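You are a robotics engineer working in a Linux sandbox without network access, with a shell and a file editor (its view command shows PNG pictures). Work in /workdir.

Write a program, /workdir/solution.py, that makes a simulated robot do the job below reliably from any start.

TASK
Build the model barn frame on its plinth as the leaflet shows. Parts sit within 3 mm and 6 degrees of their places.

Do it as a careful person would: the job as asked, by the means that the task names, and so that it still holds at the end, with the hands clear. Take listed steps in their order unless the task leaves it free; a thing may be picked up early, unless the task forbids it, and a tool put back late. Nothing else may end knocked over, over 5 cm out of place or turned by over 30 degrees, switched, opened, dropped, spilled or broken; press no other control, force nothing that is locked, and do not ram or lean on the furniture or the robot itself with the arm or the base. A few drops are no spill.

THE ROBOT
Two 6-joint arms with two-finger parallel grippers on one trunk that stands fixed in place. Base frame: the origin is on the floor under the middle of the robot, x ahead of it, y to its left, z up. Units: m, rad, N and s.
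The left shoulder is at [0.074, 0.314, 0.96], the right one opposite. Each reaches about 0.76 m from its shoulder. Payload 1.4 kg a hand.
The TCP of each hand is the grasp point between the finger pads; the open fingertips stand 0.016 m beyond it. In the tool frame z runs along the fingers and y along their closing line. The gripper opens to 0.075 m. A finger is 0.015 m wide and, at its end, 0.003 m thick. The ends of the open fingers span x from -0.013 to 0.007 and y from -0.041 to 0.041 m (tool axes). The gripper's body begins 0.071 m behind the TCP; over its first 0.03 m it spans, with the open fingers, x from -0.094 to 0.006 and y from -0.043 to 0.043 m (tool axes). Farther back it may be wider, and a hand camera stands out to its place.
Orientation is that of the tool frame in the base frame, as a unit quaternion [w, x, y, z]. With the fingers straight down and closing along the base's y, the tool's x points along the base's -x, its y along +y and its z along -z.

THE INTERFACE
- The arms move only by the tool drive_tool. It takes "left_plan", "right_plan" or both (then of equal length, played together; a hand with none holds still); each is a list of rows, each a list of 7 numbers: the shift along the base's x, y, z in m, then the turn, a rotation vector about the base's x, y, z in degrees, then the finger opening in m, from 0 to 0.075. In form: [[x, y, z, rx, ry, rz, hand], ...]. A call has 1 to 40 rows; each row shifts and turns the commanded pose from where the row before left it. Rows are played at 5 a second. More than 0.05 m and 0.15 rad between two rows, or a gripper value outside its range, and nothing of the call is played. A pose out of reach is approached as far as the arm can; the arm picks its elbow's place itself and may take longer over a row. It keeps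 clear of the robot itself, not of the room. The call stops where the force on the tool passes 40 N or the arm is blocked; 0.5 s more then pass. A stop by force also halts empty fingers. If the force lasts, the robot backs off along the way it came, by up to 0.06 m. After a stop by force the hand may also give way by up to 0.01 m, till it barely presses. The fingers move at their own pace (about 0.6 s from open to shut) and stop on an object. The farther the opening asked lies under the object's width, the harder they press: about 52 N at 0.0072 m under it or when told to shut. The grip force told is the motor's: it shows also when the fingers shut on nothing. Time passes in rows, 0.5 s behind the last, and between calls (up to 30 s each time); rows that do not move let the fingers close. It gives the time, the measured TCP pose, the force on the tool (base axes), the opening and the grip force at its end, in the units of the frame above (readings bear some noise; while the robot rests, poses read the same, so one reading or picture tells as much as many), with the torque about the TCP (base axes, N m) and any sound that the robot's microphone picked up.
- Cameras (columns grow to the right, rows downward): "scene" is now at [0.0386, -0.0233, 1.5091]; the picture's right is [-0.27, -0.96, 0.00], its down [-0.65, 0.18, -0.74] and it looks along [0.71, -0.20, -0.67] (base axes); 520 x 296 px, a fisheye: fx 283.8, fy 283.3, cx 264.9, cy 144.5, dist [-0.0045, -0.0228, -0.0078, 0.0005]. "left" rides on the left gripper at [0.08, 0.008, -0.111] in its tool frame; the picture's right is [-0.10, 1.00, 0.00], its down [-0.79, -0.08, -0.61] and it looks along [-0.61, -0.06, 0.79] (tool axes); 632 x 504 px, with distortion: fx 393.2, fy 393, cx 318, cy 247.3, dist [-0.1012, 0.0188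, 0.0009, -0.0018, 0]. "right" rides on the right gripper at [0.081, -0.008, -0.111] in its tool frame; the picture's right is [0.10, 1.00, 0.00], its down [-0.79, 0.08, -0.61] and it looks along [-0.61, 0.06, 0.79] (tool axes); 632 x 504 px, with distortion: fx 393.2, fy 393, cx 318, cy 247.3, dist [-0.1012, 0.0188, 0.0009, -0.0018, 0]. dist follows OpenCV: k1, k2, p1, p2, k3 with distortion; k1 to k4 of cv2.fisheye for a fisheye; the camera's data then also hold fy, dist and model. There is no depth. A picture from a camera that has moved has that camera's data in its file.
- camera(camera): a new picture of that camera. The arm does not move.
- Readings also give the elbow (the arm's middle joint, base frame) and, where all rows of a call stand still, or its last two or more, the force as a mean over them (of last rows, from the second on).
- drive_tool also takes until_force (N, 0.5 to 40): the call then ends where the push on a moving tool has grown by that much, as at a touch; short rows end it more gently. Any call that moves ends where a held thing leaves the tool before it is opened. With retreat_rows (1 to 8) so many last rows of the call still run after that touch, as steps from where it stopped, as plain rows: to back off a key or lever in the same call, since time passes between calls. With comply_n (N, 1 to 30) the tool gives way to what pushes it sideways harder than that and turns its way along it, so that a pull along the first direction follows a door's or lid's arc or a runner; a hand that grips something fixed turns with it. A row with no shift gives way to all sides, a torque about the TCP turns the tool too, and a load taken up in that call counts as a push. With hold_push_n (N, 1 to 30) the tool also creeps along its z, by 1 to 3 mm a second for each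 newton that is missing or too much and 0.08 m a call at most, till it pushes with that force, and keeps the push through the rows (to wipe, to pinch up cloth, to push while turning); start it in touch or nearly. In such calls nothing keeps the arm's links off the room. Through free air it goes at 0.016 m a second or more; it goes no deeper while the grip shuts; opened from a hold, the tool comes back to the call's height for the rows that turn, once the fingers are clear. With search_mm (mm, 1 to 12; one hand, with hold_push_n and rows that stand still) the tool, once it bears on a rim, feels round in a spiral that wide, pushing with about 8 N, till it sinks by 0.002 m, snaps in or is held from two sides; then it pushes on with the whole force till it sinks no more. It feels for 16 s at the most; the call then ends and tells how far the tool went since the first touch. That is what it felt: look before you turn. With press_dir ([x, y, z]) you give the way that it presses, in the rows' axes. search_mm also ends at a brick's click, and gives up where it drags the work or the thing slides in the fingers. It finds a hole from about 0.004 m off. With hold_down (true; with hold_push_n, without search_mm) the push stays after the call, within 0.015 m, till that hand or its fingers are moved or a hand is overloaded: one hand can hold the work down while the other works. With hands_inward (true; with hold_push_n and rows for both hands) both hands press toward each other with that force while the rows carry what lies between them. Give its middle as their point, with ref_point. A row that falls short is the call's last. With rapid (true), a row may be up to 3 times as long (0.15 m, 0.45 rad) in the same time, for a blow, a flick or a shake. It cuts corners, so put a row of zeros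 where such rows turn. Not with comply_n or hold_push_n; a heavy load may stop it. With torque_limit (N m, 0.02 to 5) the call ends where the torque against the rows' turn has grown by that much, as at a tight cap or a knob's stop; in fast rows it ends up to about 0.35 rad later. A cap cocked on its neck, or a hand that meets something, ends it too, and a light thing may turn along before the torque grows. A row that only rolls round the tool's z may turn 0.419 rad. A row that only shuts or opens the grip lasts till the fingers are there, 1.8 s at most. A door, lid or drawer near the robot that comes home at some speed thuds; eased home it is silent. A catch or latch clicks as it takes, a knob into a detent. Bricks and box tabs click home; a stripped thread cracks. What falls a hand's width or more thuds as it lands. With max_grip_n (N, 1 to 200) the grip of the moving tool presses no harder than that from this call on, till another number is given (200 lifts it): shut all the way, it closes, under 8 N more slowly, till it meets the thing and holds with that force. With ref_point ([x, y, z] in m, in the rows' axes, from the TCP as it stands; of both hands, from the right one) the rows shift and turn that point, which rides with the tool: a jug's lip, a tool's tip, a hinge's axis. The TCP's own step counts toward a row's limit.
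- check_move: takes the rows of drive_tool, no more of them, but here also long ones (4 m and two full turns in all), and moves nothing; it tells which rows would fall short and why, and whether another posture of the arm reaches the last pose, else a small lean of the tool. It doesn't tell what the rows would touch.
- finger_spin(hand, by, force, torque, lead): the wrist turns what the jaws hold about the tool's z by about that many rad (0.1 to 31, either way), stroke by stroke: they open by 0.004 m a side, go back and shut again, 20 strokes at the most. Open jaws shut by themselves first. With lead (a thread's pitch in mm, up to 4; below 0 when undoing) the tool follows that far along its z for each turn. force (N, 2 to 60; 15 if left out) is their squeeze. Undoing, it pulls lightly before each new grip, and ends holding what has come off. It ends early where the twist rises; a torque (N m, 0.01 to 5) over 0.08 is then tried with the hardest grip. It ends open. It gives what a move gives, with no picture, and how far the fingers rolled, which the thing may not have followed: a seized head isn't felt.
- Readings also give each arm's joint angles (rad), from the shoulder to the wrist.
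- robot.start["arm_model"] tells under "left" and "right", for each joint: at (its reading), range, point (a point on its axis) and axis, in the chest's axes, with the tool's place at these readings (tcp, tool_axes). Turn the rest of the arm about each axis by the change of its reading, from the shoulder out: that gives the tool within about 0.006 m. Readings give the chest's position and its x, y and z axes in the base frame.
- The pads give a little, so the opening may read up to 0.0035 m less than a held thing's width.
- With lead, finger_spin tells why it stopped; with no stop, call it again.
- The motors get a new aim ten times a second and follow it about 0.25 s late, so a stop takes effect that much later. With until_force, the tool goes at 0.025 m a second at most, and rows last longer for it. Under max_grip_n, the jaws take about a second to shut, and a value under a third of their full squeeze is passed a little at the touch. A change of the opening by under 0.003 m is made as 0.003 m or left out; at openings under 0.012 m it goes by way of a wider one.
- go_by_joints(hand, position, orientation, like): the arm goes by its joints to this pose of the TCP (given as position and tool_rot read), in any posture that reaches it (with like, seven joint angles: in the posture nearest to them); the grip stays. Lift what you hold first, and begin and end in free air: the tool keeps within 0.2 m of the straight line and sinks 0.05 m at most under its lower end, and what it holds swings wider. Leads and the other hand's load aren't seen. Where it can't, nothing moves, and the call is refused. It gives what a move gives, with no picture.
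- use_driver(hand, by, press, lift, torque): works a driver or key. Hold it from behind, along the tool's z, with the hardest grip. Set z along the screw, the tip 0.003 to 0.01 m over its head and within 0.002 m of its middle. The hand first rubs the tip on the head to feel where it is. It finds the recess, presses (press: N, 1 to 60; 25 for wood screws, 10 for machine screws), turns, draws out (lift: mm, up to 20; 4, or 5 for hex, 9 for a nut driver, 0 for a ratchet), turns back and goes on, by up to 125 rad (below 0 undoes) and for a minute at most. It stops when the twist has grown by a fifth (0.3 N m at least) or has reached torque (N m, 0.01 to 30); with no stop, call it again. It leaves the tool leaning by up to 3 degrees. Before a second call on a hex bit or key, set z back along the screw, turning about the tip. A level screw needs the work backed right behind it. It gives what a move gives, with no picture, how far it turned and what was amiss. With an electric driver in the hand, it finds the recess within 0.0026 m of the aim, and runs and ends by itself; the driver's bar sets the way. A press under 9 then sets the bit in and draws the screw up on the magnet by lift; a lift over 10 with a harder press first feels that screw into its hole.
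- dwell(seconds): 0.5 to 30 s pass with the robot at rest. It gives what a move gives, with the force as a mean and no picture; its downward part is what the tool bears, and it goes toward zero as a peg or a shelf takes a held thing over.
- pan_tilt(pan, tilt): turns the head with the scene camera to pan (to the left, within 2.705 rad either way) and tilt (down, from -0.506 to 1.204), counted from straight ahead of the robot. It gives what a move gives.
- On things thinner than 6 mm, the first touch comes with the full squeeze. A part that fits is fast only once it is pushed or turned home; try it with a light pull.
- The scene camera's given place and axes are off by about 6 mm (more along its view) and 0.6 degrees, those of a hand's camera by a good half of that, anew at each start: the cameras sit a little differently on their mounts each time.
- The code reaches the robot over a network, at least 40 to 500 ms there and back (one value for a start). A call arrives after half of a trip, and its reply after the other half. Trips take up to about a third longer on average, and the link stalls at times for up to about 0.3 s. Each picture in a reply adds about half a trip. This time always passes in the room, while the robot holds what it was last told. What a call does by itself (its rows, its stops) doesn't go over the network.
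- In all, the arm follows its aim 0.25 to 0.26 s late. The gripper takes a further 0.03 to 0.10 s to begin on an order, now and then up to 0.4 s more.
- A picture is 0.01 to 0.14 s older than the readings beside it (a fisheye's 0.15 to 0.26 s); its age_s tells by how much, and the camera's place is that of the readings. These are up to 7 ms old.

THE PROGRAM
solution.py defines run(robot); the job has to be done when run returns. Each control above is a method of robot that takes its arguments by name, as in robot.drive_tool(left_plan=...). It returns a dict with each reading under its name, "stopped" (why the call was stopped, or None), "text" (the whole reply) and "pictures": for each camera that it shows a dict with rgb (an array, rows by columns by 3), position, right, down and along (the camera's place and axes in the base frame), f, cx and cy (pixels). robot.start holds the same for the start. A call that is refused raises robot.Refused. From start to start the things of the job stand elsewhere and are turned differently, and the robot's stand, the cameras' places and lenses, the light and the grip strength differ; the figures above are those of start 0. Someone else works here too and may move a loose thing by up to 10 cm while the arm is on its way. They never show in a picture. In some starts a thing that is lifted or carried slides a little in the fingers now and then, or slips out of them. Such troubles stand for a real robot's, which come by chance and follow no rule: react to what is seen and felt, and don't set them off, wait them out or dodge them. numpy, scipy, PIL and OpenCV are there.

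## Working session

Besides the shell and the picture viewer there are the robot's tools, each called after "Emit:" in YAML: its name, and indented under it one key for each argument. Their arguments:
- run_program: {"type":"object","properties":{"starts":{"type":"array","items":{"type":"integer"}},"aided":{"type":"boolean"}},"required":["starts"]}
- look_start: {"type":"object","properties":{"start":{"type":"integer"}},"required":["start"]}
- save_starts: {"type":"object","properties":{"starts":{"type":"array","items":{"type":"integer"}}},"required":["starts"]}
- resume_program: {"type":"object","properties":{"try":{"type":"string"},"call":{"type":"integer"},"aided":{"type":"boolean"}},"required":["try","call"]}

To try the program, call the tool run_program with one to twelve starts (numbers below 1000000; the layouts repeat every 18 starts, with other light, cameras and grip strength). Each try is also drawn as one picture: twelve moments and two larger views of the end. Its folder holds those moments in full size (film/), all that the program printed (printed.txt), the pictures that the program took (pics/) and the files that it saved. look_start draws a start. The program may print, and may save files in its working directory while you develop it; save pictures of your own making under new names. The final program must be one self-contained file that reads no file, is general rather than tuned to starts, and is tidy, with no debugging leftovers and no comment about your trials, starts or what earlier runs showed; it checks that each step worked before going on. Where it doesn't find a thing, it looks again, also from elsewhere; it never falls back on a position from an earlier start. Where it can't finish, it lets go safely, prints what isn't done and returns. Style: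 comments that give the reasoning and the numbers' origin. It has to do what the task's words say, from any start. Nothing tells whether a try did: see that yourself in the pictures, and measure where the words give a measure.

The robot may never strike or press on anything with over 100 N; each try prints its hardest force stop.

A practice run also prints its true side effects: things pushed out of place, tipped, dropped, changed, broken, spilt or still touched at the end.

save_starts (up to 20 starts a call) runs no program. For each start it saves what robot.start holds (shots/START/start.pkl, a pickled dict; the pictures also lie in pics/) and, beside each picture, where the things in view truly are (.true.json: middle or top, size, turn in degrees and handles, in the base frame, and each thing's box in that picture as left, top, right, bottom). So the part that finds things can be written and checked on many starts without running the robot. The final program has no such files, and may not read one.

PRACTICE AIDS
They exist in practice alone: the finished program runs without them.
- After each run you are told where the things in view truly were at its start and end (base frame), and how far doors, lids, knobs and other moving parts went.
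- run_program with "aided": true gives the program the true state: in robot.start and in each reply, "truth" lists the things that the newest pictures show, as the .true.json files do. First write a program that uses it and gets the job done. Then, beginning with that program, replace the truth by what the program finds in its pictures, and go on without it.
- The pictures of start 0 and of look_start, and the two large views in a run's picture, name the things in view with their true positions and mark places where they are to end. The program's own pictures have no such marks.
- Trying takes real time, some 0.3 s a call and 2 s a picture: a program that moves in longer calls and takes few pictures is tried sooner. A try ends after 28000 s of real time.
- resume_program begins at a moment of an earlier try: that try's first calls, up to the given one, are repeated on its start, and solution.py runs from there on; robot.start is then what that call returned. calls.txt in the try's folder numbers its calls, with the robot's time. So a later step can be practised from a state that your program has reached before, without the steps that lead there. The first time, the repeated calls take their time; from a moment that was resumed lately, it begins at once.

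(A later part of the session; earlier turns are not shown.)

View /workdir/tmp/a.png

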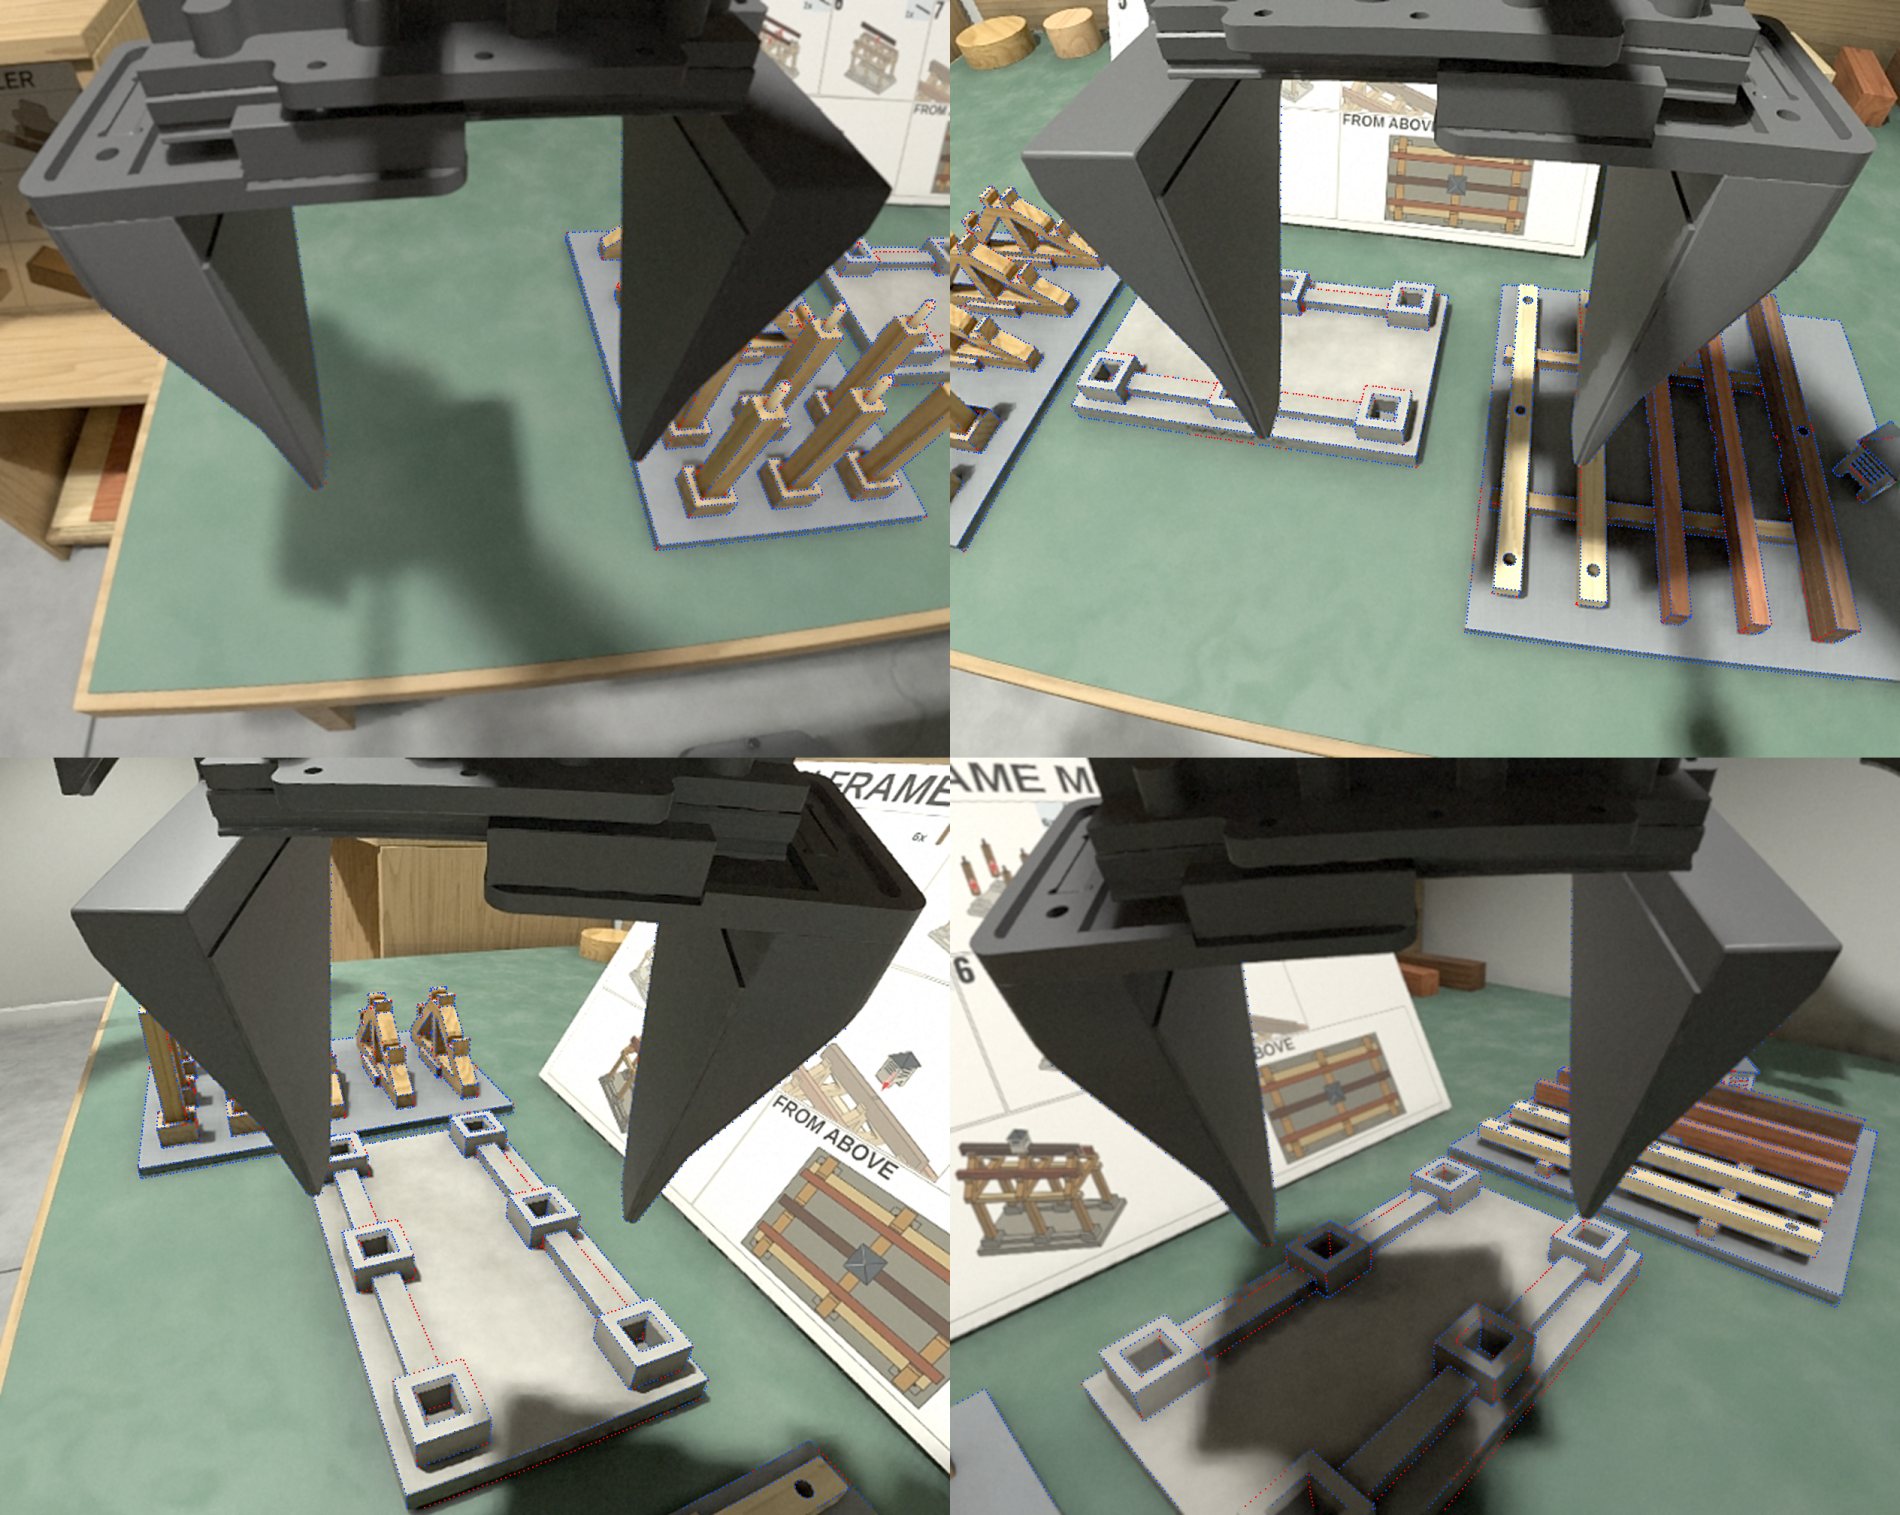

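```bash
cd /workdir; ls; ls prog src runs; wc -l prog/*
```

```text
cl.py
crop.py
dv.py
g9.py
lay.py
ml.py
mont.py
pics
plot.py
prog
runs
shots
solution.py
src
start0
t1.py
t10.py
t2.py
t3.py
t4.py
t5.py
t6.py
t7.py
t8.py
t9.py
tmp
u1.py
prog:
a_base.py
b_shapes.py
c_view.py
d_world.py
e_arm.py

runs:
002_start1
003_start1
004_start9
005_start9
006_start9
007_start9
008_start9
009_start9

src:
dev.py
e1.py
e2.py
e3.py
e4.py
fit0.py
geo0.py
kin.py
vis0.py
  129 prog/a_base.py
  155 prog/b_shapes.py
  174 prog/c_view.py
  114 prog/d_world.py
   60 prog/e_arm.py
  632 total
```

```bash
cd /workdir; cat prog/a_base.py prog/b_shapes.py
```

```text
"""Build the model barn frame: six posts, two wall plates, three trusses, two purlins, the ridge and the lantern.

The fits leave about 2 mm of lead-in, while the arms' readings are off by far more. So the program keeps a model
of every part, matches the models' edges to each picture, and lets one Kalman filter estimate the parts' poses
together with the errors of the arms and cameras. Each part is then picked, hovered over its place until the
picture shows it in line, lowered, and checked.

Poses are 4 x 4 matrices in metres. Shapes are written in millimetres, as measured in the hand cameras' pictures.
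"""
import itertools

import cv2
import numpy as np
from scipy.spatial import ConvexHull
from scipy.spatial.transform import Rotation

MM = 1e-3
DEG = np.pi / 180
X, Y, Z = range(3)
RNG = np.random.default_rng(0)
inv = np.linalg.inv
norm = np.linalg.norm


class Setback(Exception):
    """A step did not work; the caller may try it another way."""


# ---------------------------------------------------------------------------------------------------- frames

def frame(axes=np.eye(3), origin=(0, 0, 0)):
    T = np.eye(4)
    T[:3, :3], T[:3, 3] = axes, origin
    return T


def shift(x=0.0, y=0.0, z=0.0):
    return frame(origin=(x, y, z))


def turn(axis, angle):
    T, c, s = np.eye(4), np.cos(angle), np.sin(angle)
    i, j = (axis + 1) % 3, (axis + 2) % 3
    T[i, i], T[i, j], T[j, i], T[j, j] = c, -s, s, c
    return T


def carry(T, points):
    return np.asarray(points) @ T[:3, :3].T + T[:3, 3]


def rotvec(T):
    return Rotation.from_matrix(T[:3, :3]).as_rotvec()


def nudged(T, step):
    """T moved by step[:3] and turned about its own origin by step[3:], both in its parent's axes."""
    return frame(Rotation.from_rotvec(step[3:]).as_matrix() @ T[:3, :3], T[:3, 3] + step[:3])


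def offset(T, goal):
    """The step that nudges T onto goal."""
    return np.r_[goal[:3, 3] - T[:3, 3], rotvec(goal @ inv(T))]


def adjoint(T):
    """Takes a small motion given in the frame T to the same motion about the parent's origin."""
    A = np.zeros((6, 6))
    A[:3, :3] = A[3:, 3:] = T[:3, :3]
    A[:3, 3:] = np.cross(T[:3, 3], T[:3, :3].T).T
    return A


def heading(T):
    return np.arctan2(T[1, 0], T[0, 0])


def unit(v):
    return v / (norm(v, axis=-1, keepdims=True) + 1e-12)


# ------------------------------------------------------------------------------------------------ kinematics
# Lengths and ranges are those of robot.start["arm_model"], reduced to the six joints that move. The side is +1 for
# the left arm and -1 for the right one.

UPPER_ARM, FOREARM, WRIST_LINK, ELBOW_BEND, SHOULDER_OUT = 0.264, 0.2522, 0.0739, 0.2402, 0.02
WRIST_IN_TOOL = np.array([-0.044, 0, -0.1664])
JOINT_LOW = np.array([-2.583, -1.536, 0.035, -1.536, -1.536, -2.059])
JOINT_HIGH = np.array([2.583, 2.059, 3.054, 1.536, 1.536, 2.059])
JOINT_AXES = (Z, Y, Y, Y, X, Z)
LINKS = (shift(), shift(x=SHOULDER_OUT), shift(z=UPPER_ARM),
         turn(Y, -ELBOW_BEND) @ shift(z=FOREARM) @ turn(Y, ELBOW_BEND), shift(z=WRIST_LINK), shift())
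FINGERS_DOWN = turn(Y, np.pi)


def shoulder(side):
    return np.array([0.06, 0.3 * side, 0.96])


def joint_frames(side, q):
    frames, T = [], shift(*shoulder(side))
    for link, axis, angle in zip(LINKS, JOINT_AXES, q):
        T = T @ link @ turn(axis, angle)
        frames.append(T)
    return frames


def tool_at(side, q):
    return joint_frames(side, q)[-1] @ shift(*-WRIST_IN_TOOL)


def joints_for(side, T):
    """Joint angles for one or many tool poses, and the angle left to the nearest limit (below 0: out of reach)."""
    R = T[..., :3, :3]
    wx, wy, wz = np.moveaxis(T[..., :3, 3] + R @ WRIST_IN_TOOL - shoulder(side), -1, 0)
    swing = np.arctan2(wy, wx)
    c, s = np.cos(swing)[..., None], np.sin(swing)[..., None]
    out, across = c * R[..., 0, :] + s * R[..., 1, :], c * R[..., 1, :] - s * R[..., 0, :]
    slope = np.arctan2(out[..., 2], R[..., 2, 2]) % (2 * np.pi)
    r, z = np.hypot(wx, wy) - SHOULDER_OUT - WRIST_LINK * np.sin(slope), wz - WRIST_LINK * np.cos(slope)
    cos_elbow = (r * r + z * z - UPPER_ARM ** 2 - FOREARM ** 2) / (2 * UPPER_ARM * FOREARM)
    elbow = np.arccos(np.clip(cos_elbow, -1, 1))
    lift = np.arctan2(r, z) - np.arctan2(FOREARM * np.sin(elbow), UPPER_ARM + FOREARM * np.cos(elbow))
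    q = np.stack([swing, lift, elbow + ELBOW_BEND, slope - lift - elbow - ELBOW_BEND,
                  -np.arcsin(np.clip(across[..., 2], -1, 1)), np.arctan2(across[..., 0], across[..., 1])], -1)
    # A nearly straight elbow counts as a limit too: there a millimetre takes a large turn of the joints.
    return q, np.minimum(np.minimum(q - JOINT_LOW, JOINT_HIGH - q).min(-1), 1.5 * (1 - cos_elbow))


# ---------------------------------------------------------------------------------------------------- shapes

ANY, MAT, STONE, BOARD, OAK, PINE, RED, BROWN, HOLE, WHITE, SLATE, FINGER, CASING = range(13)


class Shape:
    """A union of convex solids, each given as (corner points in mm, material), with points along its edges."""

    def __init__(self, solids, spacing=2 * MM):
        self.planes, self.balls, self.materials, points, tangents = [], [], [], [], []
        for corners, material in solids:
            corners = np.asarray(corners, float) * MM
            hull = ConvexHull(corners)
            faces = hull.equations
            self.planes.append(faces[np.unique(np.round(faces * [1e3, 1e3, 1e3, 1e5]) + 0.0, True, axis=0)[1]])
            middle = (corners.min(0) + corners.max(0)) / 2
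            self.balls.append([*middle, norm(corners - middle, axis=1).max()])
            self.materials.append(material)
            for i, neighbours in enumerate(hull.neighbors):
                for j in neighbours:
                    if j > i and faces[i, :3] @ faces[j, :3] < 0.9999:
                        a, b = corners[np.intersect1d(hull.simplices[i], hull.simplices[j])]
                        count = max(1, round(norm(b - a) / spacing))
                        points.append(a + np.outer((np.arange(count) + 0.5) / count, b - a))
                        tangents.append(np.tile(unit(b - a), (count, 1)))
        self.balls, points, tangents = np.array(self.balls), np.vstack(points), np.vstack(tangents)
        # Where two solids join flush there is no edge: a ring of probes round it lies half or all in one material.
        u = unit(np.cross(tangents, [0.3, 0.5, 0.8]))
        v = np.cross(tangents, u)
        ring = np.stack([self.material_at(points + 0.25 * MM * (np.cos(a) * u + np.sin(a) * v))
                         for a in np.arange(16) * np.pi / 8 + 0.1], 1)
        inside = (ring >= 0).sum(1)
        real = (inside % 8 > 0) | ((inside == 8) & ((ring == ring.max(1)[:, None]).sum(1) < 8))
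        self.points, self.tangents = points[real], tangents[real]
        self.low, self.high = points.min(0), points.max(0)
        self.middle = (self.low + self.high) / 2
        self.radius = norm(points - self.middle, axis=1).max()
        self.outline = self.points[np.unique(np.round(self.points / (4 * MM)), True, axis=0)[1]]

    def material_at(self, points):
        found = np.full(len(points), -1)
        for planes, material in zip(self.planes, self.materials):
            found[(points @ planes[:, :3].T + planes[:, 3]).max(1) < 0] = material
        return found

    def distance(self, points, limit):
        """A lower bound of the distance from the nearest of the points (below 0: inside), capped at limit."""
        points = points[((points > self.low - limit) & (points < self.high + limit)).all(1)]
        if len(points):
            apart = norm(np.clip(self.balls[:, :3], points.min(0), points.max(0)) - self.balls[:, :3], axis=1)
            for k in np.nonzero(apart < self.balls[:, 3] + limit)[0]:
                limit = min(limit, (points @ self.planes[k][:, :3].T + self.planes[k][:, 3]).max(1).min())
        return limit


def box(xs, ys, zs):
    return np.array(list(itertools.product(xs, ys, zs)), float)


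def block(length, width, bottom, top, x=0, y=0):
    return box((x - length / 2, x + length / 2), (y - width / 2, y + width / 2), (bottom, top))


def prism(profile, width):
    return np.array([[x, y, z] for x, z in profile for y in (-width / 2, width / 2)], float)


def turned_part(profile, x=0):
    return np.array([[x + r * np.cos(a), r * np.sin(a), z] for r, z in profile for a in np.arange(12) * np.pi / 6])


def quarters(corners, which=range(4)):
    return [carry(turn(Z, k * np.pi / 2), corners) for k in which]


def hole(x, z):
    """A bore is modelled as the dark disc that it shows."""
    return turned_part([(3.4, z - 1), (3.4, z + 0.05)], x), HOLE


SOCKETS = [(x, y) for y in (-48, 48) for x in (-96, 0, 96)]
HOLDERS = [(x, y) for x in (-112, -64) for y in (-55, 0, 55)]
RAILS = (0, 55, 110)


def plinth_shape():
    wall = [[r, s * r, z] for r, z in ((15, 14), (15, 30), (9.1, 30), (7.3, 26.8), (7.3, 14)) for s in (-1, 1)]
    return Shape([(block(240, 140, 0, 14), STONE)]
                 + [(w + [x, y, 0], STONE) for x, y in SOCKETS for w in quarters(wall)]
                 + [(block(66, 14, 14, 21.7, x, y), STONE) for x in (-48, 48) for y in (-48, 48)])


def rack_shape():
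    wall = box((9, 13), (-13, 13), (8, 24))
    return Shape([(block(280, 180, 0, 8), BOARD)]
                 + [(w + [x, y, 0], OAK) for x, y in HOLDERS for w in quarters(wall)]
                 + [(block(4.6, 48, 8, 17, x + s), OAK) for x in RAILS for s in (-10.4, 10.4)])


def tray_shape():
    return Shape([(block(260, 260, 0, 8), BOARD)] + [(box((x - 5, x + 5), (-69, 124), (8, 17)), OAK) for x in (-55, 55)])


def post_shape():
    return Shape([(np.vstack([block(14, 14, 1.5, 96), block(11, 11, 0, 2)]), OAK),
                  (turned_part([(3, 96), (3, 112.5), (1.1, 115)]), PINE)])


def truss_shape():
    half = ([(0, 60), (12, 60), (31.2, 43.5), (32.7, 39.3), (32.7, 26.5), (0, 54.5)],      # upper rafter
            [(32.7, 34), (32.7, 26.5), (49.6, 12), (68, 12), (48, 29.1), (41.8, 34)],      # lower rafter, purlin seat
            [(43.3, 28), (48, 28), (48, 43), (45, 43), (43.3, 40)],                        # the purlin's stop
            [(6.3, 57), (12, 57), (12, 69), (8, 69), (6.3, 66)])                           # cheek of the ridge slot
    return Shape([(block(136, 14, 0, 12), OAK), (block(10, 14, 12, 56), OAK)]
                 + [(solid, OAK) for profile in half for solid in quarters(prism(profile, 14), (0, 2))])


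def beam_solids(width, height, material):
    """A beam 232 mm long with a notch under its middle."""
    beside_notch = prism([(7.5, 4.5), (7.5, 2), (9, 0), (116, 0), (116, 4.5)], width)
    return [(solid, material) for solid in [block(232, width, 4, height)] + quarters(beside_notch, (0, 2))]


def lantern_shape():
    leg = prism([(6.4, 9), (6.4, 2.5), (7.9, 0), (13, 0), (13, 9)], 26)
    louvres = [s for z in (13.6, 17.6, 21.6, 25.6) for s in quarters(block(26.1, 16, z, z + 2), (0, 1))]
    return Shape([(block(26, 26, 9, 33), WHITE), (np.vstack([block(30, 30, 33, 34.6), [0, 0, 49]]), SLATE),
                  (turned_part([(1, 0.5), (2.5, 3), (2.5, 9)]), OAK)]
                 + [(solid, WHITE) for solid in quarters(leg, (1, 3))] + [(solid, HOLE) for solid in louvres])


def finger_shape(sign, with_carriage):
    """The finger on the tool's +y or -y side, shut. Only the FINGER solids are exact enough to match edges."""
    cuts = [box((back, 5.3), (-0.5 + 0.054 * (16.2 - z), outer), (z,))
            for z, back, outer in ((16.2, -4.8, 3), (-10, -30.3, 7.5), (-47, -64.5, 23.1), (-60.5, -94, 25))]
    solids = [(np.vstack(cuts[k:k + 2]), material) for k, material in enumerate((FINGER, FINGER, CASING))]
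    if with_carriage:
        solids.append((box((-50, 5), (-34.7, 25), (-75, -62)), CASING))
    return Shape([(corners * [1, sign, 1], material) for corners, material in solids])


def hand_shape():
    """The gripper's rail and body, the wrist motors and the camera's stalk, with a little to spare."""
    return Shape([(box((-75, -12), (-50, 50), (-80, -60)), CASING), (box((-94, 6), (-43, 43), (-105, -71)), CASING),
                  (box((-80, -8), (-36, 36), (-200, -105)), CASING), (box((-125, -80), (-33, 33), (-200, -135)), CASING),
                  (box((-8, 70), (-14, 14), (-135, -116)), CASING)], spacing=5 * MM)


SHAPES = {"plinth": plinth_shape(), "rack": rack_shape(), "tray": tray_shape(), "post": post_shape(),
          "plate": Shape([(block(224, 14, 0, 10), PINE)] + [hole(x, z) for x in (-96, 0, 96) for z in (10, 0.9)]),
          "truss": truss_shape(), "purlin": Shape(beam_solids(10, 16, RED)),
          "ridge": Shape(beam_solids(12, 22, BROWN) + [hole(0, 22)]), "lantern": lantern_shape(),
          "hand": hand_shape(), "camera": Shape([(block(30, 30, -30, 2), CASING)])}
```

```bash
cd /workdir; cat prog/c_view.py prog/d_world.py prog/e_arm.py
```

```text
# -------------------------------------------------------------------------------------------------- pictures

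def camera_pose(picture):
    axes = np.c_[picture["right"], picture["down"], picture["along"]]
    return frame(Rotation.from_matrix(axes).as_matrix(), picture["position"])


class View:
    """One picture, with its lens and the body that stands for its camera."""

    def __init__(self, picture, camera):
        self.camera, self.rgb = camera, picture["rgb"]
        self.size = np.array(self.rgb.shape[1::-1])
        self.focal, self.centre = np.array([picture["f"], picture["fy"]]), np.array([picture["cx"], picture["cy"]])
        self.dist, self.fisheye = np.array(picture["dist"], float), picture["model"] == "fisheye"
        self.image = cv2.GaussianBlur(self.rgb.astype(np.float32), (0, 0), 0.7)
        self.edge_maps = {}

    def pixels(self, points, pose=None):
        """Where points of the base frame appear."""
        pose = self.camera.pose() if pose is None else pose
        local = (points - pose[:3, 3]) @ pose[:3, :3]
        x, k = local[..., :2] / np.maximum(local[..., 2:], 1e-3), self.dist
        r2 = (x * x).sum(-1, keepdims=True)
        if self.fisheye:
            r = np.sqrt(r2) + 1e-9
            t = np.arctan(r)
            x = x / r * t * np.polyval([k[3], k[2], k[1], k[0], 1], t * t)
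        else:
            a, b, r2 = x[..., :1], x[..., 1:], np.minimum(r2, 2.5)
            x = x * np.polyval([k[4], k[1], k[0], 1], r2) + np.concatenate(
                [2 * k[2] * a * b + k[3] * (r2 + 2 * a * a), k[2] * (r2 + 2 * b * b) + 2 * k[3] * a * b], -1)
        return x * self.focal + self.centre

    def holds(self, uv, border=4):
        return ((uv > border) & (uv < self.size - 1 - border)).all(-1)

    def flow(self, points):
        """Pixels per small motion of the points about the base frame's origin: shape (points, 2, 6)."""
        pose = self.camera.pose()
        uv = self.pixels(points, pose)
        g = np.stack([(self.pixels(points + 1e-5 * axis, pose) - uv) / 1e-5 for axis in np.eye(3)], -1)
        return np.concatenate([g, np.cross(points[:, None], g)], -1)

    def sample(self, image, uv):
        uv = uv.astype(np.float32)
        return cv2.remap(image, uv[..., 0], uv[..., 1], cv2.INTER_LINEAR, borderMode=cv2.BORDER_REPLICATE)

    def edge_map(self, reach):
        """For each of 8 directions, how near an edge of that direction is, fading out over about reach pixels."""
        if not self.edge_maps:
            # Gradients of the logarithm are the same in the arms' shadows as in full light.
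            gx, gy = (cv2.Sobel(np.log(self.image + 12), cv2.CV_32F, *order) / 4 for order in ((1, 0), (0, 1)))
            xx, yy, xy = (cv2.GaussianBlur(v.mean(2), (0, 0), 0.8) for v in (gx * gx, gy * gy, gx * gy))
            angle, power = 0.5 * np.arctan2(2 * xy, xx - yy), np.hypot(xx - yy, 2 * xy)
            grid, step = np.dstack(np.indices(power.shape)[::-1]), np.dstack([np.cos(angle), np.sin(angle)])
            crest = (power >= self.sample(power, grid + step)) & (power >= self.sample(power, grid - step))
            self.edge_maps[0] = [np.float32(crest * power / (power + 0.01)
                                            * np.clip(2 * np.cos(2 * angle - k * np.pi / 4) - 1, 0, 1)) for k in range(8)]
        if reach not in self.edge_maps:
            discs = [cv2.getStructuringElement(cv2.MORPH_ELLIPSE, (2 * round(r * reach) + 1,) * 2) for r in (0.5, 1, 1.5)]
            self.edge_maps[reach] = np.array([cv2.GaussianBlur(sum(cv2.dilate(m, d) for d in discs) / 3, (0, 0), reach / 3)
                                              for m in self.edge_maps[0]])
        return self.edge_maps[reach]


def cast(scene, origin, rays):
    """Depth, index in the scene, material and normal of what unit rays hit. The scene lists (shape, pose)."""
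    depth, owner = np.full(len(rays), 9.0), np.full(len(rays), -1)
    material, normal = np.full(len(rays), ANY), np.zeros((len(rays), 3))

    def toward(ball, directions):
        """The rays that pass through a ball, given relative to the eye."""
        clear = ball[:3] @ ball[:3] - ball[3] ** 2
        return np.nonzero(directions @ ball[:3] > (np.sqrt(clear) if clear > 0 else -9))[0]

    for index, (shape, T) in enumerate(scene):
        near = toward(np.r_[carry(T, shape.middle) - origin, shape.radius + 2 * MM], rays)
        local, eye = rays[near] @ T[:3, :3], (origin - T[:3, 3]) @ T[:3, :3]
        for planes, ball, stuff in zip(shape.planes, shape.balls, shape.materials) if len(near) else ():
            k = toward(ball - np.r_[eye, 0], local)
            if len(k):
                slope = planes[:, :3] @ local[k].T + 1e-12
                t = -(planes[:, :3] @ eye + planes[:, 3])[:, None] / slope
                entries = np.where(slope < 0, t, -9)
                enter, k = entries.max(0), near[k]
                hit = (enter < np.where(slope < 0, 9, t).min(0)) & (enter > 0) & (enter < depth[k])
                k = k[hit]
                depth[k], owner[k], material[k] = enter[hit], index, stuff
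                normal[k] = planes[entries[:, hit].argmax(0), :3] @ T[:3, :3].T
    return depth, owner, material, normal


class Edges:
    """The points on the edges of some bodies that a view should show, and what lies on either side of each."""

    def __init__(self, view, bodies, scenery=()):
        self.view, self.bodies = view, bodies
        scene = [(body.shape, body.pose()) for body in [*bodies, *scenery]]
        eye, own = view.camera.pose(), scene[:len(bodies)]
        owner = np.concatenate([np.full(len(shape.points), k) for k, (shape, _) in enumerate(own)])
        local = np.vstack([shape.points for shape, _ in own])
        points = np.vstack([carry(T, shape.points) for shape, T in own])
        tangents = np.vstack([shape.tangents @ T[:3, :3].T for shape, T in own])
        uv, rays = view.pixels(points, eye), unit(points - eye[:3, 3])
        keep = view.holds(uv) & (rays @ eye[:3, 2] > 0.5) & (np.abs((rays * tangents).sum(1)) < 0.99)
        owner, local, points, tangents, uv, rays = (a[keep] for a in (owner, local, points, tangents, uv, rays))

        # Two rays, half a pixel to either side, tell whether the edge is in sight and whether it makes a contrast.
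        across, half, reach = unit(np.cross(rays, tangents)), 0.5 / view.focal[0], norm(points - eye[:3, 3], axis=1)
        hits = cast(scene, eye[:3, 3], np.vstack([rays + half * across, rays - half * across]))
        depth, seen, material, normal = (a.reshape(2, len(rays), *a.shape[1:]) for a in hits)
        slack = 0.4 * MM + 4 * half * reach
        in_sight = (depth.min(0) > reach - slack) & ((np.abs(depth - reach) < slack) & (seen == owner)).any(0)
        crease = (normal[0] * normal[1]).sum(1) < 0.82
        step = np.abs(depth[0] - depth[1]) > 3 * MM + 2 * slack
        contrast = (material[0] != material[1]) | ((crease | step) & (material[0] != FINGER))
        along = unit(view.pixels(points + 1e-4 * tangents, eye) - uv)
        n = np.c_[along[:, 1], -along[:, 0]]
        n *= np.sign(((view.pixels(points + 1e-4 * across, eye) - uv) * n).sum(1))[:, None]

        # Points closer than 2.5 pixels would only repeat one another.
        keep = np.nonzero(in_sight & contrast & (material != CASING).all(0))[0]
        bearing = np.round(np.arctan2(n[keep, 1], n[keep, 0]) * 8 / np.pi).astype(int) % 8
        first = np.unique(np.floor(uv[keep] / 2.5) @ [4, 4000] + bearing // 2, return_index=True)[1]
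        keep, self.bearing = keep[first], bearing[first]
        self.owner, self.local, self.normal, self.materials = owner[keep], local[keep], n[keep], material[:, keep]
        self.sharp = (crease | (material[0] != material[1]))[keep]

    def points(self):
        poses = np.array([body.pose() for body in self.bodies])[self.owner]
        return np.einsum("nij,nj->ni", poses[:, :3, :3], self.local) + poses[:, :3, 3]

    def measure(self, spread):
        """How far along its normal each point's edge lies in the picture, and how credible that edge is."""
        uv, n = self.view.pixels(self.points()), self.normal
        steps = np.arange(-5, 5.01, 0.5)
        line = uv[:, None] + steps[:, None] * n[:, None]
        profile = sum(self.view.sample(self.view.image, line + side * n[:, None, ::-1] * [1, -1])
                      for side in (-1.2, 0, 1.2)) / 3
        ahead, behind = profile[:, 4:], profile[:, :-4]
        slope = norm(ahead - behind, axis=2)
        before, at, after = slope[:, :-2], slope[:, 1:-1], slope[:, 2:]
        peak = (at > before) & (at >= after)
        t = steps[3:-3] + peak * 0.25 * (before - after) / np.minimum(before - 2 * at + after, -1e-6)
        power = (((ahead - behind) / ((ahead + behind) / 2 + 12)) ** 2).mean(2)[:, 1:-1]
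        weight = peak * power / (power + 0.01) * np.exp(-0.5 * (t / spread) ** 2)
        best = np.arange(len(t)), weight.argmax(1)
        return t[best], weight[best]

    def search(self, chosen, flow, covariance):
        """The small motion, drawn from the covariance, that lays the chosen points best onto the picture's edges."""
        view, uv, bearing = self.view, self.view.pixels(self.points()[chosen]), self.bearing[chosen]
        values, vectors = np.linalg.eigh(covariance)
        root = vectors * np.sqrt(np.maximum(values, 0))
        lever = (flow @ root).reshape(-1, 6)

        def score(z, reach):
            u, v = np.round(uv + (z @ lever.T).reshape(len(z), -1, 2)).clip(0, view.size - 1).astype(int).T
            return view.edge_map(reach)[bearing[:, None], v, u].mean(0) - 0.002 * (z * z).sum(1)

        values, vectors = np.linalg.eigh(lever.T @ lever / len(uv))
        gain = np.sqrt(np.maximum(values, 1e-9))
        z = RNG.normal(size=(int(np.clip(4 * np.prod(1 + gain / 3), 200, 6000)), 6))
        z[0] = 0
        z = z[np.argsort(-score(z, 5))[:30]]
        for reach, pixels in ((5, 3), (5, 2), (2, 1.5), (2, 1), (2, 0.6), (2, 0.4)):
            trials = z[:, None] + (RNG.normal(size=(len(z), 24, 6)) * np.minimum(pixels / gain, 0.6)) @ vectors.T
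            trials[:, 0] = z
            scores = score(trials.reshape(-1, 6), reach).reshape(len(z), -1)
            z = trials[np.arange(len(z)), scores.argmax(1)]
        return root @ z[scores.max(1).argmax()], scores.max()


# ------------------------------------------------------------------------------------------------- estimation

def spread(mm, degrees):
    """Standard deviations of a pose: along three axes, then about them."""
    return np.r_[np.broadcast_to(mm, 3) * MM, np.broadcast_to(degrees, 3) * DEG]


class Body:
    """A thing whose pose is kept relative to its parent, so that it follows when the parent is found elsewhere."""

    def __init__(self, world, kind, parent, T, sigma, shape=None):
        self.world, self.kind, self.shape = world, kind, shape or SHAPES.get(kind)
        self.states = world.add(self, len(sigma))
        self.attach(parent, T, sigma)

    def attach(self, parent, T, sigma, pivot=None):
        """Forget the pose and start afresh. The turns in sigma are about the pivot, a point of the parent."""
        self.parent, self.T, P = parent, T, self.world.P
        P[self.states], P[:, self.states] = 0, 0
        self.loosen(sigma, pivot)

    def loosen(self, sigma, pivot=None):
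        root = np.diag(sigma) if pivot is None else adjoint(shift(*(pivot - self.T[:3, 3]))) * sigma
        self.world.P[self.states, self.states] += root @ root.T

    def pose(self):
        return self.T if self.parent is None else self.parent.pose() @ self.T

    def within(self, other):
        return self is other or (self.parent is not None and self.parent.within(other))

    def lever(self):
        """The body's small motion about the base frame's origin, per state of the filter."""
        if self.parent is None:
            S, above = np.zeros((6, len(self.world.P))), np.eye(4)
        else:
            S, above = self.parent.lever(), self.parent.pose()
        S[:, self.states] = adjoint(above @ shift(*self.T[:3, 3]))
        return S

    def correct(self, step):
        self.T = nudged(self.T, step)


class World:
    """All bodies, and the covariance of their errors."""

    def __init__(self):
        self.bodies, self.P = [], np.zeros((0, 0))

    def add(self, body, count):
        self.bodies.append(body)
        self.P = np.pad(self.P, (0, count))
        return slice(len(self.P) - count, len(self.P))

    def correct(self, step):
        for body in self.bodies:
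            if step[body.states].any():
                body.correct(step[body.states])

    def observe(self, view, bodies, scenery):
        """Fit the bodies to a picture. Returns, per body, the number of its edge points and the share found."""
        moved, none = np.zeros(len(self.P)), np.zeros((len(self.P),) * 2)
        edges = Edges(view, bodies, scenery)

        def move_to(step):
            self.correct(step - moved)
            moved[:] = step

        def narrowed(P, information):
            P = np.linalg.solve(np.eye(len(P)) + P @ information, P)
            return (P + P.T) / 2

        # First a wide search for each family of bodies that may lie more than a pixel off, the largest first:
        # what it tells about the camera narrows the search for the next.
        rough = self.P
        families = [(body, np.array([b.within(body) for b in bodies])) for body in self.bodies if body.kind != "table"]
        for body, members in sorted(families, key=lambda family: -family[1][edges.owner].sum()):
            chosen = RNG.permutation(np.nonzero(members[edges.owner])[0])[:300]
            if len(chosen) < 25:
                continue
            S, flow = body.lever() - view.camera.lever(), view.flow(edges.points()[chosen])
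            rows = np.einsum("ni,nij->nj", edges.normal[chosen], flow)
            H = rows.T @ rows / len(rows)
            if np.trace(H @ S @ rough @ S.T) > 1.2 ** 2:
                motion, score = edges.search(chosen, flow, S @ rough @ S.T)
                if score > 0.3:
                    rough = narrowed(rough, 8 * S.T @ H @ S)
                    move_to(moved + rough @ (8 * S.T @ H @ motion))
                    if motion @ H @ motion > 3 ** 2:
                        edges = Edges(view, bodies, scenery)

        # Then an iterated Kalman update on all edge points, each good to about a pixel, with outliers damped.
        information = none
        for width in (2, 1.4, 1, 0.8) if len(edges.owner) else ():
            if width == 1.4:
                edges = Edges(view, bodies, scenery)
            found, weight = edges.measure(width)
            rows = np.einsum("ni,nij->nj", edges.normal, view.flow(edges.points()))
            J, eye = np.zeros((len(rows), len(moved))), view.camera.lever()
            for k in np.unique(edges.owner):
                J[edges.owner == k] = rows[edges.owner == k] @ (bodies[k].lever() - eye)
            found, step = found + J @ moved, moved
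            for _ in range(3):
                trust = weight / (1 + (1.5 * (found - J @ step) / width) ** 2)
                information = J.T @ (J * trust[:, None])
                step = narrowed(self.P, information) @ (J.T @ (trust * found))
            move_to(step)
        self.P = narrowed(self.P, information)
        self.edges = edges
        weight = edges.measure(0.8)[1]
        return {bodies[k]: ((edges.owner == k).sum(), weight[edges.owner == k].mean()) for k in np.unique(edges.owner)}


# ------------------------------------------------------------------------------------------------------- arms

class Arm(Body):
    """An arm as a body: its pose is the true tool's, its states are the errors of its joint readings."""

    # Zero errors grow toward the wrist (the hand is 2 to 6 degrees off), each gear has some play, and a rest of
    # about 2 mrad changes from place to place.
    ZERO = np.array([0.6, 0.6, 0.6, 1.3, 1.3, 3.0]) * DEG
    PLAY = np.array([0.3, 0.1, 0.1, 0.1, 0.15, 0.15]) * DEG
    REST = 0.002
    SAG = np.array([0.3, 0.3, 0.3, 0.3, 0.3, 0.3]) * DEG

    def __init__(self, world, robot, name):
        self.robot, self.name, self.side = robot, name, 1 if name == "left" else -1
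        self.errors, self.motor, self.sense, self.held = np.zeros(24), None, np.zeros(6), None
        super().__init__(world, "hand", None, np.eye(4), np.r_[np.full(6, self.REST), self.ZERO, self.PLAY, self.SAG])
        self.fingers = [Body(world, "finger", self, np.eye(4), spread((0, 0.15, 0), 0), finger_shape(s, s == self.side))
                        for s in (1, -1)]
        self.read(robot.start)
        mount = inv(self.told_pose(robot.start)) @ camera_pose(robot.start["pictures"][name])
        self.camera = Body(world, "camera", self, mount, spread(3.5, 0.4))

    def told_pose(self, reply):
        w, x, y, z = reply[self.name + "_tool_rot"]
        return frame(Rotation.from_quat([x, y, z, w]).as_matrix(), reply[self.name + "_position"])

    def read(self, reply):
        a, s = reply[self.name + "_joint angles"], -self.side
        motor = np.array([s * a[0], a[1], a[3], a[4], s * (a[5] - np.pi / 2), s * a[6]])
        if self.motor is not None and (motor != self.motor).any():
            kept, rest = 0.85 * np.exp(-norm(motor - self.motor) / 0.5), slice(self.states.start, self.states.start + 6)
            self.errors[:6] *= kept
            self.world.P[rest] *= kept
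            self.world.P[:, rest] *= kept
            self.world.P[rest, rest] += (1 - kept ** 2) * self.REST ** 2 * np.eye(6)
        self.motor, self.width = motor, reply[self.name + "_grip_width"]
        for finger, sign in zip(self.fingers, (1, -1)):
            finger.attach(self, shift(y=sign * self.width / 2), spread((0, 0.15, 0), 0))
        self.correct(0)

    def terms(self, q, sense):
        """The joints' errors per state, in a posture and with each gear's play taken up in the given sense."""
        frames = joint_frames(self.side, q)
        weight_at = carry(frames[-1], [0.01, 0, 0.06])
        load = [np.cross(weight_at - T[:3, 3], [0, 0, -1]) @ T[:3, axis] / arm
                for T, axis, arm in zip(frames, JOINT_AXES, (1, 0.4, 0.25, 0.1, 0.05, 0.01))]
        return np.hstack([np.eye(6), np.eye(6), np.diag(sense), np.diag(load)])

    def correct(self, step):
        self.errors = self.errors + step
        self.q = self.motor + self.terms(self.motor, self.sense) @ self.errors
        self.T = tool_at(self.side, self.q)

    def lever(self):
        S = np.zeros((6, len(self.world.P)))
        axes = np.array([adjoint(T)[:, 3 + axis] for T, axis in zip(joint_frames(self.side, self.q), JOINT_AXES)]).T
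        S[:, self.states] = axes @ self.terms(self.motor, self.sense)
        return S
```

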